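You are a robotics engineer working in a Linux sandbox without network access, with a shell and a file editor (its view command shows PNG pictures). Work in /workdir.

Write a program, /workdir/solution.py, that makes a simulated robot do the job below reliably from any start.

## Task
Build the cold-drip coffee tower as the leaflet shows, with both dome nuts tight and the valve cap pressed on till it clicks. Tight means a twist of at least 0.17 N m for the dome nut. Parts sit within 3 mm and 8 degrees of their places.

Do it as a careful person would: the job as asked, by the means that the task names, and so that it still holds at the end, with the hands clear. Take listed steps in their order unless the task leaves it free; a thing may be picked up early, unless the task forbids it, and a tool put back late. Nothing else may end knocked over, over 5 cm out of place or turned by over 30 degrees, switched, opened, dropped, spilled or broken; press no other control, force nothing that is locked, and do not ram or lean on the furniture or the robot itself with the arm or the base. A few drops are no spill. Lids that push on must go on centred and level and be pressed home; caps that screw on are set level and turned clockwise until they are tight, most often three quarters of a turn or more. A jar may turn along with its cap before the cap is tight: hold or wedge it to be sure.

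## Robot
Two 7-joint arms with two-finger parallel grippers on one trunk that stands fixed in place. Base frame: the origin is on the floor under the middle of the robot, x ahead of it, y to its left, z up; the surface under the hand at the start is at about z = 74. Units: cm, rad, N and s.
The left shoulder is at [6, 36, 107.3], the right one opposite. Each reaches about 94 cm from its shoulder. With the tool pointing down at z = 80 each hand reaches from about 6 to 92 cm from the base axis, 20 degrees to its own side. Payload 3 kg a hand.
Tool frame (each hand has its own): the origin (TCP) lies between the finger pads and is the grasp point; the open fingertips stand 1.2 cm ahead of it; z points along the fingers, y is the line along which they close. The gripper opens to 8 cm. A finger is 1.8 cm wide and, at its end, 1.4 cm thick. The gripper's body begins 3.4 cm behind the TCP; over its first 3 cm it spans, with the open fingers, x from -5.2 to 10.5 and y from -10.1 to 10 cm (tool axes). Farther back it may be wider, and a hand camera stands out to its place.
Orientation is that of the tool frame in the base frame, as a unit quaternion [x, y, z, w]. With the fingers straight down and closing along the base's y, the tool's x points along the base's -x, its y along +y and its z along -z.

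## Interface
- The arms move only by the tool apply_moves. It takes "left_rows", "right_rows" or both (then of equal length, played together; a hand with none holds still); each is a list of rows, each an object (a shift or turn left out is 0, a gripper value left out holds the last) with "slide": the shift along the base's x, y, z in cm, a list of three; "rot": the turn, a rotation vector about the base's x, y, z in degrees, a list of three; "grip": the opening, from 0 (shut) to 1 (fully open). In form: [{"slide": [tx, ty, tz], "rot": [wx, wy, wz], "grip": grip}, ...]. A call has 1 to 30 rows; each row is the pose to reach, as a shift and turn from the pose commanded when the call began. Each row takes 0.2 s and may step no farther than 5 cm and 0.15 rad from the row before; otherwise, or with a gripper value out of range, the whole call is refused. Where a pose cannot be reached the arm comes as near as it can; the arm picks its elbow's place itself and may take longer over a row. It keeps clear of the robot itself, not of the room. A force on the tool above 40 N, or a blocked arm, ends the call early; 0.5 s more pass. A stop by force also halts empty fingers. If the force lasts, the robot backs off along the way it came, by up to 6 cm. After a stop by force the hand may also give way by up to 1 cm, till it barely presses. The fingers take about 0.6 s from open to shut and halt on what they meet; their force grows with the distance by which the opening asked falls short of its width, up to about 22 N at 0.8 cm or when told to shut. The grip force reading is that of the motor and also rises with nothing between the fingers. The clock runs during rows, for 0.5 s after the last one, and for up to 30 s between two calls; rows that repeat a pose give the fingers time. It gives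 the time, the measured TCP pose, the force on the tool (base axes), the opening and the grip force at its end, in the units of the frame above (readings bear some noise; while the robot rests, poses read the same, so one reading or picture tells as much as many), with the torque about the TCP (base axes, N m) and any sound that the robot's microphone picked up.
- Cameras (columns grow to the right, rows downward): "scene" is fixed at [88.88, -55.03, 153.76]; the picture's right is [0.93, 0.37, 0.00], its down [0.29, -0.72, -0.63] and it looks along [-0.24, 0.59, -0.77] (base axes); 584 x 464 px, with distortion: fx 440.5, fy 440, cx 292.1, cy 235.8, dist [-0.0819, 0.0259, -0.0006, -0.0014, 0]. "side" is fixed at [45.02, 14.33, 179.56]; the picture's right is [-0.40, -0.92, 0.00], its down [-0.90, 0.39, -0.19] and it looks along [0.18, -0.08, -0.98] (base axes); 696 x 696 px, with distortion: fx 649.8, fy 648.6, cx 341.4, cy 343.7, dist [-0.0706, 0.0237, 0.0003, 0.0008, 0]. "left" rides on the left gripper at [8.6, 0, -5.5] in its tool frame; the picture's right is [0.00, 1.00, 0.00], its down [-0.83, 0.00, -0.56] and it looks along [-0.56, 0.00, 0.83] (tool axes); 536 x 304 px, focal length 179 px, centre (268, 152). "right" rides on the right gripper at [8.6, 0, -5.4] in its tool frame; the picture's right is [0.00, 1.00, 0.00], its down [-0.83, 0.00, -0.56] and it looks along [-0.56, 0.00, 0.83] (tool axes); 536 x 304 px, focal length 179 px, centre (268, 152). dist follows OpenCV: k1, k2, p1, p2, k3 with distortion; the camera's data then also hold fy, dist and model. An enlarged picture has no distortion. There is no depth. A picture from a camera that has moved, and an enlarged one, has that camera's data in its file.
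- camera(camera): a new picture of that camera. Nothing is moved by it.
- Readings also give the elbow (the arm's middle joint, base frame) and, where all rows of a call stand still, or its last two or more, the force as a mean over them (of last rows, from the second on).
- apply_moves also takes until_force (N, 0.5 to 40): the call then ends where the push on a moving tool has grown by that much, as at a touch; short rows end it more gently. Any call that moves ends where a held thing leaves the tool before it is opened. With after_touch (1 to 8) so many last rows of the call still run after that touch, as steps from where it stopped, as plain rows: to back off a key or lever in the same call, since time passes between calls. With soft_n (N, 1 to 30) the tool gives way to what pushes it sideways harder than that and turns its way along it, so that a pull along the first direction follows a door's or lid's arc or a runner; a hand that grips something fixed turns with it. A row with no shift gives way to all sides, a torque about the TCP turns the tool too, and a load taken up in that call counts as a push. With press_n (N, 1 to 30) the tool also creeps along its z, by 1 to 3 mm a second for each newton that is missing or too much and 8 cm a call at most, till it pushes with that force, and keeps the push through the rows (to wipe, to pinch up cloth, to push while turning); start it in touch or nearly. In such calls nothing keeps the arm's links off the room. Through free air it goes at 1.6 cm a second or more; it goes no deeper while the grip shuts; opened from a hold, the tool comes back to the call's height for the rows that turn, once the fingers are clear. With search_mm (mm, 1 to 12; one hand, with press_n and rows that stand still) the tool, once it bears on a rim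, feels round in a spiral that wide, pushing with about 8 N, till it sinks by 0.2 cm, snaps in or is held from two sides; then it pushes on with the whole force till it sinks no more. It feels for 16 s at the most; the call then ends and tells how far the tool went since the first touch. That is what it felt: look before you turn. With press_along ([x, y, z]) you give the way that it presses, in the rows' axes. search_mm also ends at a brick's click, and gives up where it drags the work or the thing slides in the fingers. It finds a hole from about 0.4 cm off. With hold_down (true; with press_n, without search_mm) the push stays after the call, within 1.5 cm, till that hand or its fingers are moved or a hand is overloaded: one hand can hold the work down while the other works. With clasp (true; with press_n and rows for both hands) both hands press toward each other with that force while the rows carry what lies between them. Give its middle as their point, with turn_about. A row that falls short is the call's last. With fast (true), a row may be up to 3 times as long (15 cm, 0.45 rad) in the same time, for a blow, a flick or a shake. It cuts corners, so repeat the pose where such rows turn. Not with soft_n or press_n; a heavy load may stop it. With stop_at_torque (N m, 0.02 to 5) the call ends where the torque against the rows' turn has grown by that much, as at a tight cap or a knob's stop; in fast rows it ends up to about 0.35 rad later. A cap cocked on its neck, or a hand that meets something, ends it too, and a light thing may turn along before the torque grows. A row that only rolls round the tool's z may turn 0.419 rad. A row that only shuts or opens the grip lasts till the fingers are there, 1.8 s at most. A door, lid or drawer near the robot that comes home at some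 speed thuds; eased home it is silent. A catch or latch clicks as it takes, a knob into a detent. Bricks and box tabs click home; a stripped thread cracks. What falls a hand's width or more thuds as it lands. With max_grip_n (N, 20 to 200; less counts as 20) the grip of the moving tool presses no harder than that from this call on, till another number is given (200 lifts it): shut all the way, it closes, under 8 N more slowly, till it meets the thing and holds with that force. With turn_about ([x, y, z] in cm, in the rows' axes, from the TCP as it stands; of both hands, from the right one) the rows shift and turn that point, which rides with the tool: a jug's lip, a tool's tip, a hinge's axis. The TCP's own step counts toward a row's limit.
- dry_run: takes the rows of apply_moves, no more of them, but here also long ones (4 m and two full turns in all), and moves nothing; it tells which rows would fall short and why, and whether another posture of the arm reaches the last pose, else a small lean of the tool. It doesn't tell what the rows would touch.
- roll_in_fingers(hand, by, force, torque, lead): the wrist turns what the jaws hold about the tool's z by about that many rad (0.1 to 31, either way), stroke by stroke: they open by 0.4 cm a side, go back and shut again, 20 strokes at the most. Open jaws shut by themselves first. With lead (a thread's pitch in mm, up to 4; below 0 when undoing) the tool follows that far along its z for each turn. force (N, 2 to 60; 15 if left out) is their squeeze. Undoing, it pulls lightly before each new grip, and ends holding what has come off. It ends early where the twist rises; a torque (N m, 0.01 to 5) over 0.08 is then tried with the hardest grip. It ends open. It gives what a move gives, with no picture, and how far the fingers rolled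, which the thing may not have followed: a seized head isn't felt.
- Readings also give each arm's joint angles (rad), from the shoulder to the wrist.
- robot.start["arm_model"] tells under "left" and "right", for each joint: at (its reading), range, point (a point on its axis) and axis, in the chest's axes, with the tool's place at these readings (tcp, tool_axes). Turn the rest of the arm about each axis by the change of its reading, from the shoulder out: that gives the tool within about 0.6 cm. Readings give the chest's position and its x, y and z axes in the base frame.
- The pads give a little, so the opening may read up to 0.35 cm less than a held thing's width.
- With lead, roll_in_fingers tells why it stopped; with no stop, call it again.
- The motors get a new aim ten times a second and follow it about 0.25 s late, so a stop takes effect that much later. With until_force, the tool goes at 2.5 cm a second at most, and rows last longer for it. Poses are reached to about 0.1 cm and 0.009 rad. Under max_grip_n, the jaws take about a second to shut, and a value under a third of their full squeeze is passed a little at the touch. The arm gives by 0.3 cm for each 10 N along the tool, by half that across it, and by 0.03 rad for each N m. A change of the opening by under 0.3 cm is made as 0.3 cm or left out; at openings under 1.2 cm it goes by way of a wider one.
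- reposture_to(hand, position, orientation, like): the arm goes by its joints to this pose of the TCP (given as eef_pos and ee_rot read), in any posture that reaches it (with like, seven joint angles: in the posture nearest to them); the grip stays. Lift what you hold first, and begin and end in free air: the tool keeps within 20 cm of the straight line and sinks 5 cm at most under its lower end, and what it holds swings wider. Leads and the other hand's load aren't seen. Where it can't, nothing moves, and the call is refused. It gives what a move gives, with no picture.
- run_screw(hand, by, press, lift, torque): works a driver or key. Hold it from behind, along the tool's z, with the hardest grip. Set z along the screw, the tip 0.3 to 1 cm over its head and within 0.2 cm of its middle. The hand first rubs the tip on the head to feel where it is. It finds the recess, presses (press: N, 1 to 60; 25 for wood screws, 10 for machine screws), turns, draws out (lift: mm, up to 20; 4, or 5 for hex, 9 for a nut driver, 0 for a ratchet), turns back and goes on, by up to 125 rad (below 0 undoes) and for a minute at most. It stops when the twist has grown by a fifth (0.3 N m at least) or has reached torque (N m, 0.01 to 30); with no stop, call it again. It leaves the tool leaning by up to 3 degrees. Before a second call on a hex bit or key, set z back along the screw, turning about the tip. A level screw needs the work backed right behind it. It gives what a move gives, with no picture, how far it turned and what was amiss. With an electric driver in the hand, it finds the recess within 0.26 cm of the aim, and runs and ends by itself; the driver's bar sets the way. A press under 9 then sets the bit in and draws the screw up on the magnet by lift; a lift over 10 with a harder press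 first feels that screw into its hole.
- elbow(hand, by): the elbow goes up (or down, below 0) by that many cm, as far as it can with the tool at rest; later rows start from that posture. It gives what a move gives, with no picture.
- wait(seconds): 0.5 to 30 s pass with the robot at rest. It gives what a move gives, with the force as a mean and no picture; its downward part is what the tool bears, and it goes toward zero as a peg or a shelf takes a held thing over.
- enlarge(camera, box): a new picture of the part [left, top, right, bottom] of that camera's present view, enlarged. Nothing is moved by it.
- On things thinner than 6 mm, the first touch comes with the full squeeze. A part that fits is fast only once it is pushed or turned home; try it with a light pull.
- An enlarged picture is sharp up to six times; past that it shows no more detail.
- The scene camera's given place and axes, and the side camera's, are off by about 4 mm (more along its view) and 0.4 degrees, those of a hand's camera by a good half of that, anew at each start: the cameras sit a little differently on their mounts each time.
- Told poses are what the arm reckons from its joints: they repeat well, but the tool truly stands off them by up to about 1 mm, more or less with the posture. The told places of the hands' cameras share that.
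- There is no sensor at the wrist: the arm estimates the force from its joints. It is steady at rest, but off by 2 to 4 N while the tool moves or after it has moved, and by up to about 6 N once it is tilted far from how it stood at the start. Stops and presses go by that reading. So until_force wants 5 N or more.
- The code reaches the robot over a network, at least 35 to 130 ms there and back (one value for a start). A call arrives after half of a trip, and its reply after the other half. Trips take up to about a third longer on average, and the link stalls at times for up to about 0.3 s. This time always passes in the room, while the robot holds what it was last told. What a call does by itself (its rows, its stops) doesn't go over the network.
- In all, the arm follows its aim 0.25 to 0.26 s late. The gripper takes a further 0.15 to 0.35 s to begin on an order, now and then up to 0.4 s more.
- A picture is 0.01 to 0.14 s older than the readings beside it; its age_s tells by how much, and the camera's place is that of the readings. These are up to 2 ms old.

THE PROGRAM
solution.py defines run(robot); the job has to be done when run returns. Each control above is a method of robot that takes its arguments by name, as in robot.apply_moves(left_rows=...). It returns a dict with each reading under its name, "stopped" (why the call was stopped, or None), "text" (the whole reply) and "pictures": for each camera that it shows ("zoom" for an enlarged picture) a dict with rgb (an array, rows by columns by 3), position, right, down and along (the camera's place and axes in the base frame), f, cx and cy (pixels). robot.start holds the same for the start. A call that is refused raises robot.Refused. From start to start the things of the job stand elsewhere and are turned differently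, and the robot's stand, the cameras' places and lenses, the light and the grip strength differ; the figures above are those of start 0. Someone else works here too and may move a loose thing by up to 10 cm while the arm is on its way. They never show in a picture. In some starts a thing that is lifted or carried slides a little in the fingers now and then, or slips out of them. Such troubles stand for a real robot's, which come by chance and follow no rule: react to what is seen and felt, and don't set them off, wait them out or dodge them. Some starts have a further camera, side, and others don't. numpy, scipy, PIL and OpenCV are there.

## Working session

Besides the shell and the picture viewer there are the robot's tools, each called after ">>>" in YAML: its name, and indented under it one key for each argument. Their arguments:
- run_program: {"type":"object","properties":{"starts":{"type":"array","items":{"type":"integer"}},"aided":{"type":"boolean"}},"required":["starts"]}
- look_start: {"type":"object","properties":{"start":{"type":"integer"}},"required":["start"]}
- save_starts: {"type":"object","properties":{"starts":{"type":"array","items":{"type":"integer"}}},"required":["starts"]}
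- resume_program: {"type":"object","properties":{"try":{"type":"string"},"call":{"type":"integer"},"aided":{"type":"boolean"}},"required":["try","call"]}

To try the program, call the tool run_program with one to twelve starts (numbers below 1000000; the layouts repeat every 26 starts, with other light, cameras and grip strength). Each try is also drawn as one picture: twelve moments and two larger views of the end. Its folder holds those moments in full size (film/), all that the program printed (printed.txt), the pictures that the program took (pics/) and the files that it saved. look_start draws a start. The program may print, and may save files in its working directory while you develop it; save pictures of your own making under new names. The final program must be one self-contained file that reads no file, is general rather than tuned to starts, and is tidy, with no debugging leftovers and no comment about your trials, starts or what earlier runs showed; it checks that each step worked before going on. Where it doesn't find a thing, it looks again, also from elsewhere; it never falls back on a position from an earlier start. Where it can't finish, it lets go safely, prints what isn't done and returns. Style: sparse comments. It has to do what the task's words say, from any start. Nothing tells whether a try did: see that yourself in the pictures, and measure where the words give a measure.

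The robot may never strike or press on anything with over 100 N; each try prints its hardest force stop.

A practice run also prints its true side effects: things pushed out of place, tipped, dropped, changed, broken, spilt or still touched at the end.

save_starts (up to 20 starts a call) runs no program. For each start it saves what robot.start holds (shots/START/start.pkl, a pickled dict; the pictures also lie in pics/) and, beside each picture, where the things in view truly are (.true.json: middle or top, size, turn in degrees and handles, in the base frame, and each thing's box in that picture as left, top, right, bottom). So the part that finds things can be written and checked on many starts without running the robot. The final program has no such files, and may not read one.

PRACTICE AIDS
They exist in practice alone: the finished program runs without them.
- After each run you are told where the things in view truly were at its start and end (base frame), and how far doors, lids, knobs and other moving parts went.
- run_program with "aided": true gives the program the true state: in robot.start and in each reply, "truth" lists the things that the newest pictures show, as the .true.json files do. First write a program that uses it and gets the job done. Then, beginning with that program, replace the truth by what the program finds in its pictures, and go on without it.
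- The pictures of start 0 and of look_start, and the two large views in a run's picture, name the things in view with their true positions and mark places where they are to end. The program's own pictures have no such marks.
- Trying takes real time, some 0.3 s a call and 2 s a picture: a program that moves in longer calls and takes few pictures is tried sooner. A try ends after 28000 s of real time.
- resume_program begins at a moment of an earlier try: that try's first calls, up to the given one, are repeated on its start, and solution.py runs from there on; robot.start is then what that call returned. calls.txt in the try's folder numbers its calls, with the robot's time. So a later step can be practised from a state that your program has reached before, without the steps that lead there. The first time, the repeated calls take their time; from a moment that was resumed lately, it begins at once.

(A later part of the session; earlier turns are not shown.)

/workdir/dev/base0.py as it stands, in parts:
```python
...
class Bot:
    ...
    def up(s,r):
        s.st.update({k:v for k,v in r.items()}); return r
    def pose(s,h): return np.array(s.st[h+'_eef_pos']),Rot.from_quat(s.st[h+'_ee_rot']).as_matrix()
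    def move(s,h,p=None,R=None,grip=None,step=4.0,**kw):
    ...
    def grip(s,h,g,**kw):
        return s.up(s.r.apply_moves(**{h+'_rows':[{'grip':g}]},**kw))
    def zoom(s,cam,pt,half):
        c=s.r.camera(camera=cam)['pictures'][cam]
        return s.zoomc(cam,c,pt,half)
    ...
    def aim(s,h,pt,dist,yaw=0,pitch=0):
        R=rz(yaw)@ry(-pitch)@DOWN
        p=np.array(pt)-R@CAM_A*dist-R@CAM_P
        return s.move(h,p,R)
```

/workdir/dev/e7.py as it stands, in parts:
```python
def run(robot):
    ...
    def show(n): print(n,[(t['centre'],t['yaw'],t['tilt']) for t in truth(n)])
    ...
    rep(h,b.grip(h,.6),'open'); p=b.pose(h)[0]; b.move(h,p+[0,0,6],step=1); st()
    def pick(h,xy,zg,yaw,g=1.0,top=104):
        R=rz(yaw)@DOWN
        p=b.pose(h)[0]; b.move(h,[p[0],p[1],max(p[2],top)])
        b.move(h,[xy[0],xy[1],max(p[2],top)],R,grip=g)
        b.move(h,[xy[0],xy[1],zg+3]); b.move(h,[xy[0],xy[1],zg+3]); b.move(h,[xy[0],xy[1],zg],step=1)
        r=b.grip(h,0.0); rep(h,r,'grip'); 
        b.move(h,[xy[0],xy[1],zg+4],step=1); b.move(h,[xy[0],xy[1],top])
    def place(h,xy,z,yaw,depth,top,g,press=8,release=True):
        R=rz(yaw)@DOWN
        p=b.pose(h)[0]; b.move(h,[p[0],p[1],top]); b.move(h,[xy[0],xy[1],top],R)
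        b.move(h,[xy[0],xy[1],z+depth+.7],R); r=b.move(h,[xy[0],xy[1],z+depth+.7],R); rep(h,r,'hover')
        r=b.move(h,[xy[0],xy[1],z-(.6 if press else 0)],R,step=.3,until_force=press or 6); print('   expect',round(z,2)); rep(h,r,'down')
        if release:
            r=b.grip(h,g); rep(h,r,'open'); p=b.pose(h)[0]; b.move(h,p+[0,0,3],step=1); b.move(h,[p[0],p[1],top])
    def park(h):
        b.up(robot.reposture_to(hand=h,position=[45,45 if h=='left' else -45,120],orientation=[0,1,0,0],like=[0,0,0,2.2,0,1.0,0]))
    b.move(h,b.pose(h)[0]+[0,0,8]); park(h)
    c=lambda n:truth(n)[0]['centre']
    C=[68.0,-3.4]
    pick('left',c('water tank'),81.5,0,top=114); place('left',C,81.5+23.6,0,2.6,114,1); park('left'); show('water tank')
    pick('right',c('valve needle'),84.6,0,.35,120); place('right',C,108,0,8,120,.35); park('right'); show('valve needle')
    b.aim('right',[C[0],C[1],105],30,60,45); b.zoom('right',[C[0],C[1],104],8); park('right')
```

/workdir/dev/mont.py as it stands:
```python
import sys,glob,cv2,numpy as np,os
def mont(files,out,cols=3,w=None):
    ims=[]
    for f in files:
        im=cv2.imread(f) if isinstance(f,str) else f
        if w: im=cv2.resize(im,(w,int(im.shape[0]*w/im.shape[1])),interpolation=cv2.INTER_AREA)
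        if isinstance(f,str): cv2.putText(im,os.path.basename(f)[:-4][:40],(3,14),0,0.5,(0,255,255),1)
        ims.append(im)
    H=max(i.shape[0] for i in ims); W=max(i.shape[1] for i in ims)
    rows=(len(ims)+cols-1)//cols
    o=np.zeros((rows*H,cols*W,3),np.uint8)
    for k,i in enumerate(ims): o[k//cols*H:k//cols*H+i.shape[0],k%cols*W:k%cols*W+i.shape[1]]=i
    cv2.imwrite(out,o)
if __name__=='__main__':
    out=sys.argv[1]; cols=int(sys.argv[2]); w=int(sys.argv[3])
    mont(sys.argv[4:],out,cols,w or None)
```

```bash
cd /workdir; head -75 runs/009_start2/printed.txt | cut -c1-230; ls runs/009_start2/pics | tail -3; tail -5 runs/009_start2/calls.txt
```

```text
   start 469.8 [61.34, -4.34, 101.9] [1.2, -1.8, -2.7] [0.17, 0.2, 0.07] 3.84 1.751 []
   roll 517.6 [61.27, -4.38, 101.77] [0.1, -1.8, -1.0] [0.14, 0.13, 0.07] 3.84 -0.59 ['fingers rolled: 7.261', 'strokes: 5', 'stopped: the twist at the wrist rose to the torque asked for']
clock: 517.6
left_eef_pos: [42.02, 47.98, 115.01]
left_ee_rot: [0.001, 1.0, 0.0, 0.0]
left_wrist_force: [-1.1, 1.2, 0.9]
left_mean force: [-1.06, 1.22, 0.71]
left_torque: [-0.17, -0.07, -0.03]
left_gripper_width: 7.94
left_finger_force: 0.1
left_joint angles: [-0.157, -0.574, -0.136, 2.417, -0.077, 1.293, -0.251]
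left_elbow: [-4.29, 35.5, 138.3]
right_eef_pos: [61.27, -4.38, 101.77]
right_ee_rot: [0.733, -0.68, -0.003, -0.007]
right_wrist_force: [0.1, -1.8, -1.0]
right_mean force: [0.14, -1.93, -1.08]
right_torque: [0.14, 0.13, 0.07]
right_gripper_width: 3.84
right_finger_force: 0.0
right_joint angles: [2.585, -0.909, -1.717, 1.737, -0.925, 1.34, -0.59]
right_elbow: [32.09, -42.71, 125.7]
chest position: [0.01, -0.01, 107.31]
chest axes: [[1.0, 0.0, 0.0], [0.0, 1.0, 0.0], [0.0, 0.0, 1.0]]
fingers rolled: 7.261
strokes: 5
stopped: the twist at the wrist rose to the torque asked for
dome nut [([61.2, -4.3, 101.1], -3.0, 0)]
upper post [([74.7, -2.5, 95.1], -173.0, 0), ([61.2, -4.3, 95.1], 180.0, 0)]
tower shelf [([68.0, -3.4, 99.6], -172.0, 0), ([68.0, -3.4, 88.4], -173.0, 0)]
   grip 519.2 [61.28, -4.38, 101.77] [0.7, -1.6, -0.9] [0.12, 0.14, 0.08] 2.43 -0.59 []
dome nut [([61.2, -4.3, 101.1], -3.0, 0)]
upper post [([74.7, -2.5, 95.1], -173.0, 0), ([61.2, -4.3, 95.1], 180.0, 0)]
tower shelf [([67.9, -3.4, 99.6], -172.0, 0), ([68.0, -3.4, 88.4], -173.0, 0)]
   turn -30 521.7 [61.22, -4.41, 101.79] [0.0, -1.4, -0.5] [0.26, 0.16, 0.23] 2.43 -0.52 ['stopped in row 6 (right hand): the torque grew by the amount asked; the commanded pose is ']
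dome nut [([61.2, -4.3, 101.1], -7.0, 0)]
upper post [([74.8, -3.1, 95.2], -175.0, 4), ([61.2, -4.3, 95.1], 176.0, 0)]
tower shelf [([67.9, -3.9, 99.7], -176.0, 0), ([68.0, -3.5, 88.4], -173.0, 1)]
   turn 4 523.5 [61.25, -4.42, 101.78] [-0.4, -0.8, -0.9] [0.08, 0.09, -0.03] 2.43 -0.588 []
dome nut [([61.2, -4.3, 101.1], -3.0, 0)]
upper post [([74.7, -2.5, 95.1], -173.0, 0), ([61.2, -4.3, 95.1], -180.0, 0)]
tower shelf [([67.9, -3.4, 99.6], -172.0, 0), ([68.0, -3.4, 88.4], -173.0, 0)]
   turn 4 525.3 [61.24, -4.39, 101.81] [-0.4, -1.7, -1.2] [0.09, -0.04, -0.02] 2.43 -0.654 []
dome nut [([61.2, -4.3, 101.1], 1.0, 0)]
upper post [([74.6, -1.9, 95.2], -171.0, 4), ([61.2, -4.3, 95.1], -176.0, 0)]
tower shelf [([67.8, -2.9, 99.7], -168.0, 0), ([67.9, -3.3, 88.4], -172.0, 1)]
   turn 4 527.1 [61.24, -4.39, 101.8] [0.7, -2.2, -1.5] [0.25, 0.03, 0.05] 2.39 -0.721 []
dome nut [([61.2, -4.4, 101.1], 1.0, 1)]
upper post [([74.6, -1.9, 95.2], -172.0, 4), ([61.2, -4.3, 95.1], -176.0, 1), ([74.6, -2.0, 95.2], -172.0, 4)]
tower shelf [([67.8, -3.0, 99.7], -169.0, 1), ([68.0, -3.4, 88.4], -172.0, 0)]
   turn -20 530.6 [61.19, -4.41, 101.81] [0.8, -0.4, -1.3] [-0.03, 0.16, 0.25] 2.39 -0.569 ['stopped in row 11 (right hand): the torque grew by the amount asked; the commanded pose is']
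dome nut [([61.1, -4.4, 101.1], -9.0, 1)]
upper post [([74.8, -3.4, 95.2], -174.0, 5), ([61.2, -4.3, 95.1], 175.0, 1)]
tower shelf [([67.9, -4.1, 99.7], -177.0, 1), ([68.0, -3.6, 88.4], -174.0, 1)]
   turn 10 533.6 [61.24, -4.38, 101.81] [0.6, -0.8, -0.7] [-0.08, 0.15, -0.05] 2.39 -0.733 []
dome nut [([61.2, -4.4, 101.1], 0.0, 1)]
upper post [([74.6, -2.0, 95.2], -172.0, 4), ([61.2, -4.3, 95.1], -176.0, 1)]
tower shelf [([67.8, -3.0, 99.7], -169.0, 1), ([68.0, -3.3, 88.4], -172.0, 1)]
   open 535.2 [61.24, -4.38, 101.81] [0.9, -0.7, -0.8] [-0.08, 0.18, 0.01] 4.79 -0.733 []
dome nut [([61.2, -4.3, 101.1], -4.0, 0)]
upper post [([74.7, -2.5, 95.1], -173.0, 0), ([61.2, -4.3, 95.1], -180.0, 0)]
tower shelf [([68.0, -3.4, 99.6], -172.0, 0), ([68.0, -3.4, 88.4], -173.0, 0)]
   grip 554.5 [44.12, 16.39, 81.53] [-0.3, 1.3, 1.4] [-0.14, -0.01, 0.03] 5.74 0.656 []
   hover 562.9 [67.96, -3.36, 108.39] [-1.4, 2.1, -0.6] [-0.27, -0.26, -0.02] 5.74 0.689 []
STOP stopped in row 13 (left hand): the force on the tool changed by as much as was asked; the commanded pose now lies on the row's line, as far along as the tool got
   expect 105.1
   down 566.4 [67.99, -3.43, 105.09] [-1.6, 0.5, 1.1] [0.02, -0.22, -0.01] 5.74 0.696 ['stopped in row 13 (left hand): the force on the tool changed by as much as was asked; the ']
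   open 567.4 [67.99, -3.43, 105.09] [-1.8, 0.6, 1.1] [0.05, -0.24, -0.01] 8.02 0.696 []
water tank [([67.9, -3.4, 102.4], 52.0, 0)]
   grip 581.5 [72.32, -37.77, 84.69] [1.1, -0.7, -0.4] [0.06, 0.24, 0.06] 1.1 0.021 []
   hover 589.8 [68.03, -3.38, 116.67] [0.4, -1.5, -1.4] [0.11, 0.11, 0.0] 1.1 0.539 []
STOP stopped in row 24 (right hand): the force on the tool changed by as much as was asked; the commanded pose now lies on the row's line, as far along as the tool got
   expect 108
   down 598.9 [67.97, -3.4, 109.06] [-0.1, -2.1, 0.7] [0.06, 0.08, 0.14] 1.1 0.56 ['stopped in row 24 (right hand): the force on the tool changed by as much as was asked; the']
   open 600.0 [67.97, -3.4, 109.06] [0.1, -2.3, 0.3] [0.05, 0.11, 0.13] 2.81 0.56 []
valve needle [([67.9, -3.5, 104.2], -97.0, 0)]
415_right.png
416_zoom.json
416_zoom.png
369 605.1 s camera
370 608.5 s apply_moves
371 608.6 s camera
372 608.7 s enlarge
373 611.1 s reposture_to
```

```bash
cd /workdir; cat > dev/e8.py <<'E'
def run(robot):
    b=Bot(robot)
    def truth(n):
        r=robot.camera(camera='side')
        return [t for t in r['truth'] if t['name'] in n]
    def rep(h,r,tag):
        extra=[l[:60] for l in r['text'].split('\n') if not l.startswith(('left_','right_','chest','clock','left joints','right joints'))]
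        print('  ',tag,r[h+'_eef_pos'],r[h+'_wrist_force'],r[h+'_torque'][2],r[h+'_gripper_width'],r[h+'_joint angles'][6],extra)
    def st():
        o={}
        for c in('side','scene'):
            for t in robot.camera(camera=c)['truth']:
                if t['name'] in('dome nut','upper post','lower post') and t['centre'][0]<65 or t['name']=='tower shelf' and t['centre'][2]>95: o[t['name']]=(t['centre'][2],t['yaw'],t['tilt'])
        print(sorted(o.items()))
    h='right'
    def turn(deg,step,**kw):
        n=int(np.ceil(abs(deg)/step))
        r=b.up(robot.apply_moves(right_rows=[{'rot':[0,0,deg*(i+1)/n]} for i in range(n)],**kw)); rep(h,r,'turn %g'%deg); return r
    rep(h,b.up(robot.wait(seconds=.5)),'start'); st()
    turn(240,20); b.grip(h,0.); st()
    turn(6,2); st()
    turn(6,2); st()
    turn(-12,2); st()
    turn(8,2); st()
    rep(h,b.up(robot.apply_moves(right_rows=[{}]*8,press_n=20,hold_down=True)),'press'); st()
    turn(-20,2,press_n=20); st()
    turn(-250,15,press_n=20); st()
    b.grip(h,.5); turn(240,20); b.grip(h,0.); st()
    turn(8,2); st()
    rep(h,b.up(robot.apply_moves(right_rows=[{}]*8,press_n=28,hold_down=True)),'press'); st()
    for i in range(12):
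        r=turn(-20,2,press_n=28,stop_at_torque=.22,hold_down=True); st()
        if r['stopped']: break
    b.grip(h,.5); st()
E
cat dev/base0.py dev/e8.py > solution.py
```

```text
(no output)
```

>>> resume_program:
  try: "007_start2"
  call: 259
  aided: true

```text
start 2: the program ran to its end; ended at 513 s after 54 calls; force stops 0; side effects: dt shelf0 is still touched; picture: runs/010_start2/film.png
truly, at the start (base frame, cm): tower base middle [68.0, -3.4, 76.1], turned 8.0 degrees; lower post middle [74.7, -19.5, 81.8], turned -97.0 degrees; upper post middle [73.6, -28.6, 81.1], turned -97.0 degrees; tower shelf middle [48.9, -28.2, 76.0], turned -76.0 degrees; lower post middle [74.1, -24.0, 81.8], turned -97.0 degrees; upper post middle [73.0, -33.1, 81.1], turned -97.0 degrees; tower shelf middle [59.5, -27.3, 76.0], turned -82.0 degrees; coffee flask middle [58.9, 21.9, 77.9], turned -152.0 degrees; flask funnel middle [56.7, 9.0, 74.8], turned -153.0 degrees; brew glass middle [71.0, 36.0, 78.2], turned -16.0 degrees; water tank middle [44.1, 16.4, 78.8], turned 52.0 degrees; filter disc middle [42.5, -13.3, 76.2], turned -153.0 degrees; drip sieve middle [49.9, 26.3, 74.7], turned 80.0 degrees; valve needle middle [72.3, -37.8, 79.8], turned -97.0 degrees; tank lid middle [46.2, 0.5, 74.8], turned -66.0 degrees; dome nut middle [53.4, -13.0, 74.9], turned 112.0 degrees
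truly, at the end (base frame, cm): tower base middle [68.0, -3.4, 76.1], turned 8.0 degrees; lower post middle [74.7, -2.1, 83.7], turned -173.0 degrees; upper post middle [74.7, -1.1, 95.2], turned -172.0 degrees; tower shelf middle [68.0, -1.5, 99.6], turned -172.0 degrees; lower post middle [61.2, -3.8, 83.7], turned -172.0 degrees; upper post middle [61.2, -2.8, 95.1], turned -172.0 degrees; tower shelf middle [68.0, -2.6, 88.5], turned -173.0 degrees; coffee flask middle [68.0, -3.5, 80.2], turned -152.0 degrees; flask funnel middle [68.1, -3.4, 84.1], turned -153.0 degrees; brew glass middle [67.9, -2.4, 90.6], turned -16.0 degrees; water tank middle [44.1, 16.4, 78.8], turned 52.0 degrees; filter disc middle [67.8, -2.2, 91.8], turned -152.0 degrees; drip sieve middle [67.8, -2.0, 95.0], turned 76.0 degrees; valve needle middle [72.3, -37.8, 79.8], turned -97.0 degrees; tank lid middle [46.2, 0.5, 74.8], turned -66.0 degrees; dome nut middle [61.2, -2.3, 101.1], turned 70.0 degrees
 -4.34, 101.9] [2.1, -1.4, -0.8] -0.01 2.43 -2.307 []
[('dome nut', (101.2, -18.0, 0)), ('lower post', (83.7, -176.0, 0)), ('tower shelf', (99.6, -172.0, 0)), ('upper post', (95.1, -172.0, 0))]
   press [61.29, -4.21, 101.53] [0.6, -1.7, 20.2] 0.17 2.39 -2.304 []
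[('dome nut', (101.2, -25.0, 0)), ('lower post', (83.6, -176.0, 0)), ('tower shelf', (99.6, -173.0, 0)), ('upper post', (95.1, -172.0, 0))]
   turn -20 [61.31, -4.21, 101.53] [-0.3, -0.8, 21.4] 0.18 2.39 -1.969 []
[('dome nut', (101.2, -45.0, 0)), ('lower post', (83.6, -176.0, 0)), ('tower shelf', (99.6, -173.0, 0)), ('upper post', (95.1, -172.0, 0))]
   turn -250 [61.23, -4.12, 101.55] [-4.3, -2.7, 21.7] 0.46 2.39 2.079 []
[('dome nut', (101.1, 65.0, 1)), ('lower post', (83.7, -178.0, 1)), ('tower shelf', (99.8, 176.0, 1)), ('upper post', (95.1, 175.0, 1))]
   turn 240 [61.46, -4.24, 101.8] [-0.8, -1.5, 26.0] 0.16 3.95 -1.812 []
[('dome nut', (101.0, 69.0, 7)), ('lower post', (83.7, -172.0, 8)), ('tower shelf', (99.7, -173.0, 6)), ('upper post', (95.1, -175.0, 7))]
   turn 8 [61.51, -4.21, 101.78] [3.9, -1.9, 24.6] -0.09 0.0 -1.946 []
[('dome nut', (101.0, 71.0, 7)), ('lower post', (83.7, -172.0, 8)), ('tower shelf', (99.7, -171.0, 7)), ('upper post', (95.1, -173.0, 7))]
   press [61.48, -4.27, 101.77] [3.8, -2.3, 29.6] 0.04 0.0 -1.948 []
[('dome nut', (101.0, 71.0, 7)), ('lower post', (83.7, -172.0, 8)), ('tower shelf', (99.7, -171.0, 7)), ('upper post', (95.1, -173.0, 7))]
   turn -20 [61.55, -4.2, 101.75] [3.5, -2.3, 29.3] 0.18 0.0 -1.621 []
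[('dome nut', (101.0, 65.0, 7)), ('lower post', (83.7, -173.0, 8)), ('tower shelf', (99.7, -177.0, 6)), ('upper post', (95.1, -179.0, 7))]
   turn -20 [61.52, -4.25, 101.74] [3.4, -3.9, 26.8] 0.14 0.0 -1.29 []
[('dome nut', (101.1, 65.0, 6)), ('lower post', (83.7, -173.0, 7)), ('tower shelf', (99.7, -177.0, 6)), ('upper post', (95.1, -180.0, 6))]
   turn -20 [61.55, -4.31, 101.74] [3.8, -3.2, 27.2] 0.16 0.0 -0.967 []
[('dome nut', (101.1, 64.0, 5)), ('lower post', (83.7, -173.0, 6)), ('tower shelf', (99.8, -178.0, 5)), ('upper post', (95.1, 179.0, 5))]
   turn -20 [61.69, -4.25, 101.77] [1.3, -1.7, 1.8] 0.14 0.0 -0.714 ['stopped in row 9 (right hand): the torque grew by the amount']
[('dome nut', (101.1, 70.0, 5)), ('lower post', (83.7, -173.0, 5)), ('tower shelf', (99.6, -175.0, 5)), ('upper post', (95.1, -175.0, 5))]
[('dome nut', (101.1, 70.0, 5)), ('lower post', (83.7, -172.0, 5)), ('tower shelf', (99.6, -172.0, 5)), ('upper post', (95.1, -172.0, 5))]
```

```bash
cd /workdir; cat runs/010_start2/printed.txt | cut -c1-200 | head -30
```

```text
   start [61.34, -4.34, 101.9] [1.2, -1.8, -2.7] 0.07 3.84 1.751 []
[('dome nut', (101.2, -26.0, 0)), ('lower post', (83.6, -176.0, 0)), ('tower shelf', (99.6, -173.0, 0)), ('upper post', (95.1, -179.0, 0))]
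   turn 240 [61.3, -4.28, 101.87] [1.1, -2.0, -1.7] 0.0 3.84 -2.178 []
[('dome nut', (101.2, -26.0, 0)), ('lower post', (83.7, -176.0, 0)), ('tower shelf', (99.6, -173.0, 0)), ('upper post', (95.1, -179.0, 0))]
   turn 6 [61.31, -4.36, 101.9] [0.3, -1.2, -1.9] 0.05 2.43 -2.278 []
[('dome nut', (101.2, -20.0, 0)), ('lower post', (83.6, -176.0, 0)), ('tower shelf', (99.6, -172.0, 0)), ('upper post', (95.1, -173.0, 0))]
   turn 6 [61.31, -4.35, 101.9] [-0.1, -1.4, -0.7] 0.07 2.43 -2.374 []
[('dome nut', (101.2, -14.0, 0)), ('lower post', (83.6, -176.0, 0)), ('tower shelf', (99.6, -172.0, 0)), ('upper post', (95.1, -172.0, 0))]
   turn -12 [61.31, -4.34, 101.9] [0.1, -0.8, -1.0] 0.1 2.43 -2.178 []
[('dome nut', (101.2, -26.0, 0)), ('lower post', (83.6, -176.0, 0)), ('tower shelf', (99.6, -173.0, 0)), ('upper post', (95.1, -180.0, 0))]
   turn 8 [61.3, -4.34, 101.9] [2.1, -1.4, -0.8] -0.01 2.43 -2.307 []
[('dome nut', (101.2, -18.0, 0)), ('lower post', (83.7, -176.0, 0)), ('tower shelf', (99.6, -172.0, 0)), ('upper post', (95.1, -172.0, 0))]
   press [61.29, -4.21, 101.53] [0.6, -1.7, 20.2] 0.17 2.39 -2.304 []
[('dome nut', (101.2, -25.0, 0)), ('lower post', (83.6, -176.0, 0)), ('tower shelf', (99.6, -173.0, 0)), ('upper post', (95.1, -172.0, 0))]
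   turn -20 [61.31, -4.21, 101.53] [-0.3, -0.8, 21.4] 0.18 2.39 -1.969 []
[('dome nut', (101.2, -45.0, 0)), ('lower post', (83.6, -176.0, 0)), ('tower shelf', (99.6, -173.0, 0)), ('upper post', (95.1, -172.0, 0))]
   turn -250 [61.23, -4.12, 101.55] [-4.3, -2.7, 21.7] 0.46 2.39 2.079 []
[('dome nut', (101.1, 65.0, 1)), ('lower post', (83.7, -178.0, 1)), ('tower shelf', (99.8, 176.0, 1)), ('upper post', (95.1, 175.0, 1))]
   turn 240 [61.46, -4.24, 101.8] [-0.8, -1.5, 26.0] 0.16 3.95 -1.812 []
[('dome nut', (101.0, 69.0, 7)), ('lower post', (83.7, -172.0, 8)), ('tower shelf', (99.7, -173.0, 6)), ('upper post', (95.1, -175.0, 7))]
   turn 8 [61.51, -4.21, 101.78] [3.9, -1.9, 24.6] -0.09 0.0 -1.946 []
[('dome nut', (101.0, 71.0, 7)), ('lower post', (83.7, -172.0, 8)), ('tower shelf', (99.7, -171.0, 7)), ('upper post', (95.1, -173.0, 7))]
   press [61.48, -4.27, 101.77] [3.8, -2.3, 29.6] 0.04 0.0 -1.948 []
[('dome nut', (101.0, 71.0, 7)), ('lower post', (83.7, -172.0, 8)), ('tower shelf', (99.7, -171.0, 7)), ('upper post', (95.1, -173.0, 7))]
   turn -20 [61.55, -4.2, 101.75] [3.5, -2.3, 29.3] 0.18 0.0 -1.621 []
[('dome nut', (101.0, 65.0, 7)), ('lower post', (83.7, -173.0, 8)), ('tower shelf', (99.7, -177.0, 6)), ('upper post', (95.1, -179.0, 7))]
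   turn -20 [61.52, -4.25, 101.74] [3.4, -3.9, 26.8] 0.14 0.0 -1.29 []
[('dome nut', (101.1, 65.0, 6)), ('lower post', (83.7, -173.0, 7)), ('tower shelf', (99.7, -177.0, 6)), ('upper post', (95.1, -180.0, 6))]
   turn -20 [61.55, -4.31, 101.74] [3.8, -3.2, 27.2] 0.16 0.0 -0.967 []
[('dome nut', (101.1, 64.0, 5)), ('lower post', (83.7, -173.0, 6)), ('tower shelf', (99.8, -178.0, 5)), ('upper post', (95.1, 179.0, 5))]
```

```bash
cd /workdir; python3 - <<'E'
s=open('dev/e7.py').read()
i=s.index("    h='right'\n"); j=s.index("    def pick(")
k=s.index("    b.move(h,b.pose(h)[0]+[0,0,8]); park(h)")
open('dev/e9.py','w').write(s[:i]+s[j:k]+'''
    c=lambda n:truth(n)[0]['centre']
    C=[67.95,-3.43]
    b.up(robot.wait(seconds=.5))
    pick('left',c('tank lid'),75.5,0,top=116); place('left',C,108.2,0,4,116,1); park('left'); show('tank lid'); show('valve needle')
    pick('right',[53.65,-4.15],75.4,0,.55,100); b.move('right',[50,-15,116]); place('right',C,109,0,3,116,.55,release=False)
    for f in (6,10,15,20,25,30):
        r=b.up(robot.apply_moves(right_rows=[{}]*6,press_n=f)); rep('right',r,'press%d'%f)
    r=b.move('right',b.pose('right')[0]+[0,0,.8],step=.2); rep('right',r,'pull'); show('valve needle'); show('water tank')
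    r=b.move('right',b.pose('right')[0]+[0,0,-1.5],step=.2,until_force=6); rep('right',r,'back'); show('valve needle')
    b.grip('right',.6); b.move('right',b.pose('right')[0]+[0,0,5]); park('right')
    b.aim('right',[C[0],C[1],107],25,60,45); b.zoom('right',[C[0],C[1],107],5)
    b.aim('right',[C[0],C[1],95],45,80,45); b.zoom('right',[C[0],C[1],93],20); park('right')
''')
E
cat dev/base0.py dev/e9.py > solution.py
```

```text
(no output)
```

>>> resume_program:
  try: "009_start2"
  call: 373
  aided: true

```text
start 2: the program ran to its end; ended at 694 s after 62 calls; force stops 0; side effects: none; picture: runs/011_start2/film.png
truly, at the start (base frame, cm): tower base middle [68.0, -3.4, 76.1], turned 8.0 degrees; lower post middle [74.7, -19.5, 81.8], turned -97.0 degrees; upper post middle [73.6, -28.6, 81.1], turned -97.0 degrees; tower shelf middle [48.9, -28.2, 76.0], turned -76.0 degrees; lower post middle [74.1, -24.0, 81.8], turned -97.0 degrees; upper post middle [73.0, -33.1, 81.1], turned -97.0 degrees; tower shelf middle [59.5, -27.3, 76.0], turned -82.0 degrees; coffee flask middle [58.9, 21.9, 77.9], turned -152.0 degrees; flask funnel middle [56.7, 9.0, 74.8], turned -153.0 degrees; brew glass middle [71.0, 36.0, 78.2], turned -16.0 degrees; water tank middle [44.1, 16.4, 78.8], turned 52.0 degrees; filter disc middle [42.5, -13.3, 76.2], turned -153.0 degrees; drip sieve middle [49.9, 26.3, 74.7], turned 80.0 degrees; valve needle middle [72.3, -37.8, 79.8], turned -97.0 degrees; tank lid middle [46.2, 0.5, 74.8], turned -66.0 degrees; dome nut middle [53.4, -13.0, 74.9], turned 112.0 degrees
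truly, at the end (base frame, cm): tower base middle [68.0, -3.4, 76.1], turned 8.0 degrees; lower post middle [74.7, -2.5, 83.6], turned -173.0 degrees; upper post middle [74.7, -2.5, 95.1], turned -173.0 degrees; tower shelf middle [68.0, -3.4, 99.6], turned -172.0 degrees; lower post middle [61.2, -4.3, 83.6], turned -176.0 degrees; upper post middle [61.2, -4.3, 95.1], turned -180.0 degrees; tower shelf middle [68.0, -3.4, 88.4], turned -172.0 degrees; coffee flask middle [68.0, -3.5, 80.2], turned -152.0 degrees; flask funnel middle [68.1, -3.4, 84.1], turned -152.0 degrees; brew glass middle [68.0, -3.5, 90.6], turned -17.0 degrees; water tank middle [67.9, -3.4, 102.4], turned 52.0 degrees; filter disc middle [68.1, -3.5, 91.7], turned -153.0 degrees; drip sieve middle [68.0, -3.4, 94.9], turned 79.0 degrees; valve needle middle [67.9, -3.4, 104.2], turned -98.0 degrees; tank lid middle [68.0, -3.4, 107.3], turned -66.0 degrees; dome nut middle [61.2, -4.3, 101.1], turned -4.0 degrees
   grip 622.8 [46.2, 0.51, 75.51] [-0.6, 0.8, 1.0] [-0.12, -0.07, -0.1] 5.32 1.122 []
   hover 631.2 [67.99, -3.46, 112.91] [-1.3, 1.1, 0.4] [-0.13, -0.2, -0.04] 5.32 0.71 []
STOP stopped in row 18 (left hand): the force on the tool changed by as much as was asked; the commanded pose now lies on the row's line, as far along as the tool got
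   expect 108.2
   down 635.5 [68.02, -3.42, 108.35] [-1.4, -0.1, 1.5] [0.01, -0.28, -0.07] 5.32 0.726 ['stopped in row 18 (left hand): the force on the tool changed by as much as was asked; the ']
   open 636.7 [67.89, -3.48, 108.35] [-1.8, 0.4, 0.8] [-0.07, -0.31, -0.09] 8.02 0.728 []
tank lid [([67.9, -3.4, 107.3], -66.0, 0)]
valve needle [([67.9, -3.5, 104.2], -97.0, 0)]
   grip 654.1 [53.58, -4.21, 75.4] [0.2, -1.2, -0.6] [0.1, 0.04, 0.21] 2.43 0.895 []
   hover 664.7 [67.82, -3.49, 112.79] [2.0, -0.8, -0.9] [-0.09, 0.22, -0.03] 2.43 0.606 []
STOP stopped in row 12 (right hand): the force on the tool changed by as much as was asked; the commanded pose now lies on the row's line, as far along as the tool got
   expect 109
   down 667.8 [68.01, -3.43, 110.03] [-0.5, -0.5, -2.3] [-0.06, 0.03, 0.09] 2.43 0.609 ['heard: snap', 'stopped in row 12 (right hand): the force on the tool changed by as much as was asked; the']
   press6 669.5 [67.98, -3.38, 110.01] [-0.4, -0.9, 5.6] [0.05, -0.02, 0.01] 2.43 0.611 []
   press10 671.3 [67.95, -3.37, 110.0] [-0.6, -1.3, 10.1] [-0.02, 0.0, 0.01] 2.43 0.611 []
   press15 673.1 [67.99, -3.38, 109.99] [-0.3, -1.5, 14.6] [0.0, 0.14, 0.01] 2.43 0.611 []
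   press20 674.9 [68.02, -3.35, 109.82] [1.0, -1.8, 19.4] [0.0, 0.21, 0.05] 2.43 0.613 []
   press25 676.6 [68.03, -3.36, 109.81] [0.2, -1.4, 24.2] [0.03, 0.28, 0.1] 2.43 0.611 []
   press30 678.4 [68.03, -3.33, 109.63] [-0.1, -1.6, 30.1] [-0.01, 0.07, -0.02] 2.43 0.611 []
   pull 679.8 [68.03, -3.34, 109.64] [0.8, -1.0, 17.4] [0.03, -0.04, 0.0] 2.43 0.611 []
valve needle [([68.0, -3.4, 104.2], -98.0, 0)]
water tank [([67.9, -3.4, 102.4], 52.0, 0)]
STOP stopped in row 4 (right hand): the force on the tool changed by as much as was asked; the commanded pose now lies on the row's line, as far along as the tool got
   back 681.5 [68.02, -3.35, 109.66] [0.8, -1.3, 0.5] [0.06, 0.04, -0.01] 2.43 0.611 ['stopped in row 4 (right hand): the force on the tool changed by as much as was asked; the ']
valve needle []
```

```bash
cd /workdir; cat runs/011_start2/printed.txt | cut -c1-220 | head -14; ls runs/011_start2/pics/*zoom.png
```

```text
   grip 622.8 [46.2, 0.51, 75.51] [-0.6, 0.8, 1.0] [-0.12, -0.07, -0.1] 5.32 1.122 []
   hover 631.2 [67.99, -3.46, 112.91] [-1.3, 1.1, 0.4] [-0.13, -0.2, -0.04] 5.32 0.71 []
STOP stopped in row 18 (left hand): the force on the tool changed by as much as was asked; the commanded pose now lies on the row's line, as far along as the tool got
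   expect 108.2
   down 635.5 [68.02, -3.42, 108.35] [-1.4, -0.1, 1.5] [0.01, -0.28, -0.07] 5.32 0.726 ['stopped in row 18 (left hand): the force on the tool changed by as much as was asked; the ']
   open 636.7 [67.89, -3.48, 108.35] [-1.8, 0.4, 0.8] [-0.07, -0.31, -0.09] 8.02 0.728 []
tank lid [([67.9, -3.4, 107.3], -66.0, 0)]
valve needle [([67.9, -3.5, 104.2], -97.0, 0)]
   grip 654.1 [53.58, -4.21, 75.4] [0.2, -1.2, -0.6] [0.1, 0.04, 0.21] 2.43 0.895 []
   hover 664.7 [67.82, -3.49, 112.79] [2.0, -0.8, -0.9] [-0.09, 0.22, -0.03] 2.43 0.606 []
STOP stopped in row 12 (right hand): the force on the tool changed by as much as was asked; the commanded pose now lies on the row's line, as far along as the tool got
   expect 109
   down 667.8 [68.01, -3.43, 110.03] [-0.5, -0.5, -2.3] [-0.06, 0.03, 0.09] 2.43 0.609 ['heard: snap', 'stopped in row 12 (right hand): the force on the tool changed by as much as was asked; the']
   press6 669.5 [67.98, -3.38, 110.01] [-0.4, -0.9, 5.6] [0.05, -0.02, 0.01] 2.43 0.611 []
runs/011_start2/pics/479_zoom.png
runs/011_start2/pics/482_zoom.png
```

```bash
cd /workdir; python3 dev/mont.py v/a.png 2 0 runs/011_start2/pics/*zoom.png
```

```text
(no output)
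```

View /workdir/v/a.png

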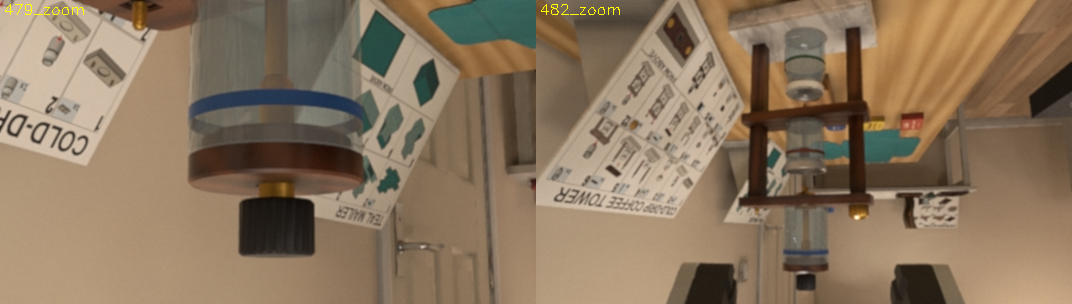

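View /workdir/runs/011_start2/film.png

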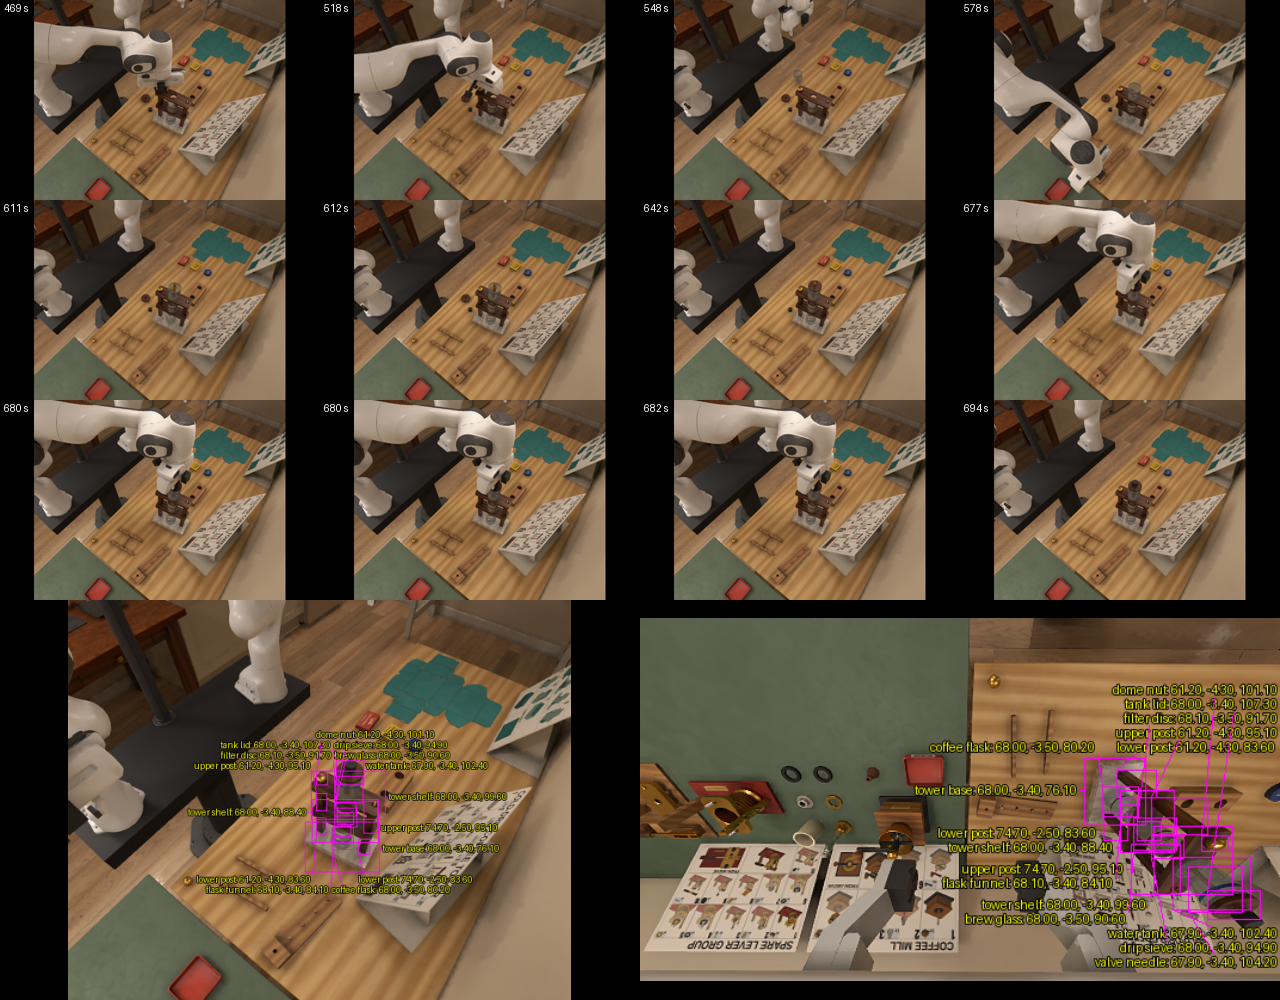

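```bash
cd /workdir; cat > dev/e8.py <<'E'
def run(robot):
    b=Bot(robot)
    def st():
        o={}
        for c in('side','scene'):
            for t in robot.camera(camera=c)['truth']:
                if t['name'] in('dome nut','upper post','lower post') and t['centre'][0]<65 or t['name']=='tower shelf' and t['centre'][2]>95: o[t['name'][:5]]=(t['centre'][2],int(t['yaw']%360),t['tilt'])
        return ' '.join('%s%s'%kv for kv in sorted(o.items()))
    h='right'
    def rep(r,tag): print(tag,'z',r[h+'_eef_pos'][2],'F',r[h+'_wrist_force'][2],'T',r[h+'_torque'][2],'q7 %.0f'%np.degrees(r[h+'_joint angles'][6]),'S' if r['stopped'] else '',r.get('heard',''),st())
    def turn(deg,step,**kw):
        n=int(np.ceil(abs(deg)/step))
        r=b.up(robot.apply_moves(right_rows=[{'rot':[0,0,deg*(i+1)/n]} for i in range(n)],**kw)); rep(r,'turn %g %s'%(deg,kw.get('press_n',''))); return r
    b.up(robot.wait(seconds=.5))
    turn(250,20); b.grip(h,0.)
    turn(-120,15); turn(10,2)
    b.grip(h,.5); turn(110,20); b.grip(h,0.)
    rep(b.up(robot.apply_moves(right_rows=[{}]*8,press_n=25,hold_down=True)),'press')
    for i in range(16):
        r=turn(-15,3,press_n=25,stop_at_torque=.12,hold_down=True)
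        if r['stopped']: break
    rep(b.up(robot.apply_moves(right_rows=[{}]*8,press_n=2)),'unpress')
    for i in range(14):
        r=turn(-6,2,stop_at_torque=.22)
        if r['stopped'] or r[h+'_torque'][2]>.33: break
    turn(6,2); turn(4,2)
    rep(b.grip(h,.5),'open')
E
cat dev/base0.py dev/e8.py > solution.py
```

```text
(no output)
```

>>> resume_program:
  try: "007_start2"
  call: 259
  aided: true

```text
start 2: the program ran to its end; ended at 499 s after 49 calls; force stops 0; side effects: dt shelf0 is still touched; picture: runs/012_start2/film.png
truly, at the start (base frame, cm): tower base middle [68.0, -3.4, 76.1], turned 8.0 degrees; lower post middle [74.7, -19.5, 81.8], turned -97.0 degrees; upper post middle [73.6, -28.6, 81.1], turned -97.0 degrees; tower shelf middle [48.9, -28.2, 76.0], turned -76.0 degrees; lower post middle [74.1, -24.0, 81.8], turned -97.0 degrees; upper post middle [73.0, -33.1, 81.1], turned -97.0 degrees; tower shelf middle [59.5, -27.3, 76.0], turned -82.0 degrees; coffee flask middle [58.9, 21.9, 77.9], turned -152.0 degrees; flask funnel middle [56.7, 9.0, 74.8], turned -153.0 degrees; brew glass middle [71.0, 36.0, 78.2], turned -16.0 degrees; water tank middle [44.1, 16.4, 78.8], turned 52.0 degrees; filter disc middle [42.5, -13.3, 76.2], turned -153.0 degrees; drip sieve middle [49.9, 26.3, 74.7], turned 80.0 degrees; valve needle middle [72.3, -37.8, 79.8], turned -97.0 degrees; tank lid middle [46.2, 0.5, 74.8], turned -66.0 degrees; dome nut middle [53.4, -13.0, 74.9], turned 112.0 degrees
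truly, at the end (base frame, cm): tower base middle [68.0, -3.4, 76.1], turned 8.0 degrees; lower post middle [74.7, -2.5, 83.6], turned -173.0 degrees; upper post middle [74.7, -2.5, 95.1], turned -173.0 degrees; tower shelf middle [68.0, -3.4, 99.6], turned -173.0 degrees; lower post middle [61.2, -4.3, 83.6], turned -176.0 degrees; upper post middle [61.2, -4.3, 95.1], turned -173.0 degrees; tower shelf middle [68.0, -3.4, 88.4], turned -172.0 degrees; coffee flask middle [68.0, -3.5, 80.2], turned -152.0 degrees; flask funnel middle [68.1, -3.4, 84.1], turned -152.0 degrees; brew glass middle [68.0, -3.5, 90.6], turned -17.0 degrees; water tank middle [44.1, 16.4, 78.8], turned 52.0 degrees; filter disc middle [68.1, -3.5, 91.7], turned -152.0 degrees; drip sieve middle [68.1, -3.5, 94.9], turned 80.0 degrees; valve needle middle [72.3, -37.8, 79.8], turned -97.0 degrees; tank lid middle [46.2, 0.5, 74.8], turned -66.0 degrees; dome nut middle [61.2, -4.3, 101.1], turned -165.0 degrees
turn 250  z 101.89 F -1.0 T 0.02 q7 -134   dome (101.2, 334, 0) lower(83.6, 184, 0) tower(99.6, 187, 0) upper(95.1, 181, 0)
turn -120  z 101.85 F -1.2 T 0.01 q7 -20   dome (101.2, 214, 0) lower(83.7, 184, 0) tower(99.6, 187, 0) upper(95.1, 180, 0)
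turn 10  z 101.85 F -0.9 T -0.04 q7 -29   dome (101.2, 224, 0) lower(83.6, 184, 0) tower(99.6, 187, 0) upper(95.1, 188, 0)
turn 110  z 101.93 F -0.3 T 0.11 q7 -134   dome (101.2, 224, 0) lower(83.6, 184, 0) tower(99.6, 187, 0) upper(95.1, 188, 0)
press z 101.48 F 26.4 T 0.0 q7 -134   dome (101.1, 215, 0) lower(83.6, 184, 0) tower(99.6, 187, 1) upper(95.1, 187, 0)
turn -15 25 z 101.5 F 1.2 T 0.05 q7 -133 S  dome (101.2, 214, 1) lower(83.7, 186, 0) tower(99.6, 187, 1) upper(95.1, 189, 1)
unpress z 101.5 F 1.6 T 0.04 q7 -133   dome (101.2, 214, 0) lower(83.7, 186, 0) tower(99.6, 187, 1) upper(95.1, 189, 1)
turn -6  z 101.5 F 4.0 T 0.14 q7 -128   dome (101.2, 209, 0) lower(83.7, 185, 0) tower(99.7, 182, 1) upper(95.1, 184, 0)
turn -6  z 101.52 F 3.6 T 0.07 q7 -122   dome (101.2, 202, 0) lower(83.7, 185, 0) tower(99.7, 181, 1) upper(95.1, 181, 0)
turn -6  z 101.54 F 3.2 T 0.22 q7 -116   dome (101.2, 197, 1) lower(83.7, 184, 0) tower(99.7, 180, 1) upper(95.1, 180, 1)
turn -6  z 101.55 F 4.2 T 0.06 q7 -111   dome (101.2, 190, 1) lower(83.7, 184, 0) tower(99.8, 179, 1) upper(95.1, 179, 1)
turn -6  z 101.55 F -0.5 T 0.05 q7 -105 S  dome (101.2, 185, 1) lower(83.7, 184, 0) tower(99.8, 180, 1) upper(95.1, 180, 1)
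turn 6  z 101.53 F -0.2 T -0.01 q7 -111   dome (101.2, 191, 1) lower(83.6, 184, 0) tower(99.6, 188, 1) upper(95.1, 186, 1)
turn 4  z 101.53 F -0.2 T -0.06 q7 -115   dome (101.2, 195, 1) lower(83.7, 184, 0) tower(99.6, 188, 1) upper(95.1, 188, 1)
open z 101.55 F 0.3 T -0.05 q7 -115   dome (101.1, 195, 0) lower(83.6, 184, 0) tower(99.6, 187, 0) upper(95.1, 187, 0)
```

```bash
cd /workdir; cat runs/012_start2/printed.txt | cut -c1-200 | head -16
```

```text
turn 250  z 101.89 F -1.0 T 0.02 q7 -134   dome (101.2, 334, 0) lower(83.6, 184, 0) tower(99.6, 187, 0) upper(95.1, 181, 0)
turn -120  z 101.85 F -1.2 T 0.01 q7 -20   dome (101.2, 214, 0) lower(83.7, 184, 0) tower(99.6, 187, 0) upper(95.1, 180, 0)
turn 10  z 101.85 F -0.9 T -0.04 q7 -29   dome (101.2, 224, 0) lower(83.6, 184, 0) tower(99.6, 187, 0) upper(95.1, 188, 0)
turn 110  z 101.93 F -0.3 T 0.11 q7 -134   dome (101.2, 224, 0) lower(83.6, 184, 0) tower(99.6, 187, 0) upper(95.1, 188, 0)
press z 101.48 F 26.4 T 0.0 q7 -134   dome (101.1, 215, 0) lower(83.6, 184, 0) tower(99.6, 187, 1) upper(95.1, 187, 0)
turn -15 25 z 101.5 F 1.2 T 0.05 q7 -133 S  dome (101.2, 214, 1) lower(83.7, 186, 0) tower(99.6, 187, 1) upper(95.1, 189, 1)
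unpress z 101.5 F 1.6 T 0.04 q7 -133   dome (101.2, 214, 0) lower(83.7, 186, 0) tower(99.6, 187, 1) upper(95.1, 189, 1)
turn -6  z 101.5 F 4.0 T 0.14 q7 -128   dome (101.2, 209, 0) lower(83.7, 185, 0) tower(99.7, 182, 1) upper(95.1, 184, 0)
turn -6  z 101.52 F 3.6 T 0.07 q7 -122   dome (101.2, 202, 0) lower(83.7, 185, 0) tower(99.7, 181, 1) upper(95.1, 181, 0)
turn -6  z 101.54 F 3.2 T 0.22 q7 -116   dome (101.2, 197, 1) lower(83.7, 184, 0) tower(99.7, 180, 1) upper(95.1, 180, 1)
turn -6  z 101.55 F 4.2 T 0.06 q7 -111   dome (101.2, 190, 1) lower(83.7, 184, 0) tower(99.8, 179, 1) upper(95.1, 179, 1)
turn -6  z 101.55 F -0.5 T 0.05 q7 -105 S  dome (101.2, 185, 1) lower(83.7, 184, 0) tower(99.8, 180, 1) upper(95.1, 180, 1)
turn 6  z 101.53 F -0.2 T -0.01 q7 -111   dome (101.2, 191, 1) lower(83.6, 184, 0) tower(99.6, 188, 1) upper(95.1, 186, 1)
turn 4  z 101.53 F -0.2 T -0.06 q7 -115   dome (101.2, 195, 1) lower(83.7, 184, 0) tower(99.6, 188, 1) upper(95.1, 188, 1)
open z 101.55 F 0.3 T -0.05 q7 -115   dome (101.1, 195, 0) lower(83.6, 184, 0) tower(99.6, 187, 0) upper(95.1, 187, 0)
```

```bash
cd /workdir; python3 - <<'E'
s=open('dev/e8.py').read()
i=s.index("    turn(250,20)")
open('dev/e8.py','w').write(s[:i]+'''    turn(250,20); b.grip(h,0.)
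    turn(-150,15); turn(10,2)
    b.grip(h,.5); turn(140,20); b.move(h,b.pose(h)[0]+[0,0,.1]); b.grip(h,0.)
    rep(b.up(robot.apply_moves(right_rows=[{}]*8,press_n=10,hold_down=True)),'press')
    turn(-90,6,press_n=10,hold_down=True)
    for i in range(14):
        r=turn(-10,3,press_n=10,hold_down=True)
    rep(b.up(robot.apply_moves(right_rows=[{}]*8,press_n=1)),'unpress')
    for i in range(4):
        r=turn(-10,2)
    for i in range(5): turn(3,1)
    rep(b.grip(h,.5),'open')
''')
E
cat dev/base0.py dev/e8.py > solution.py
```

```text
(no output)
```

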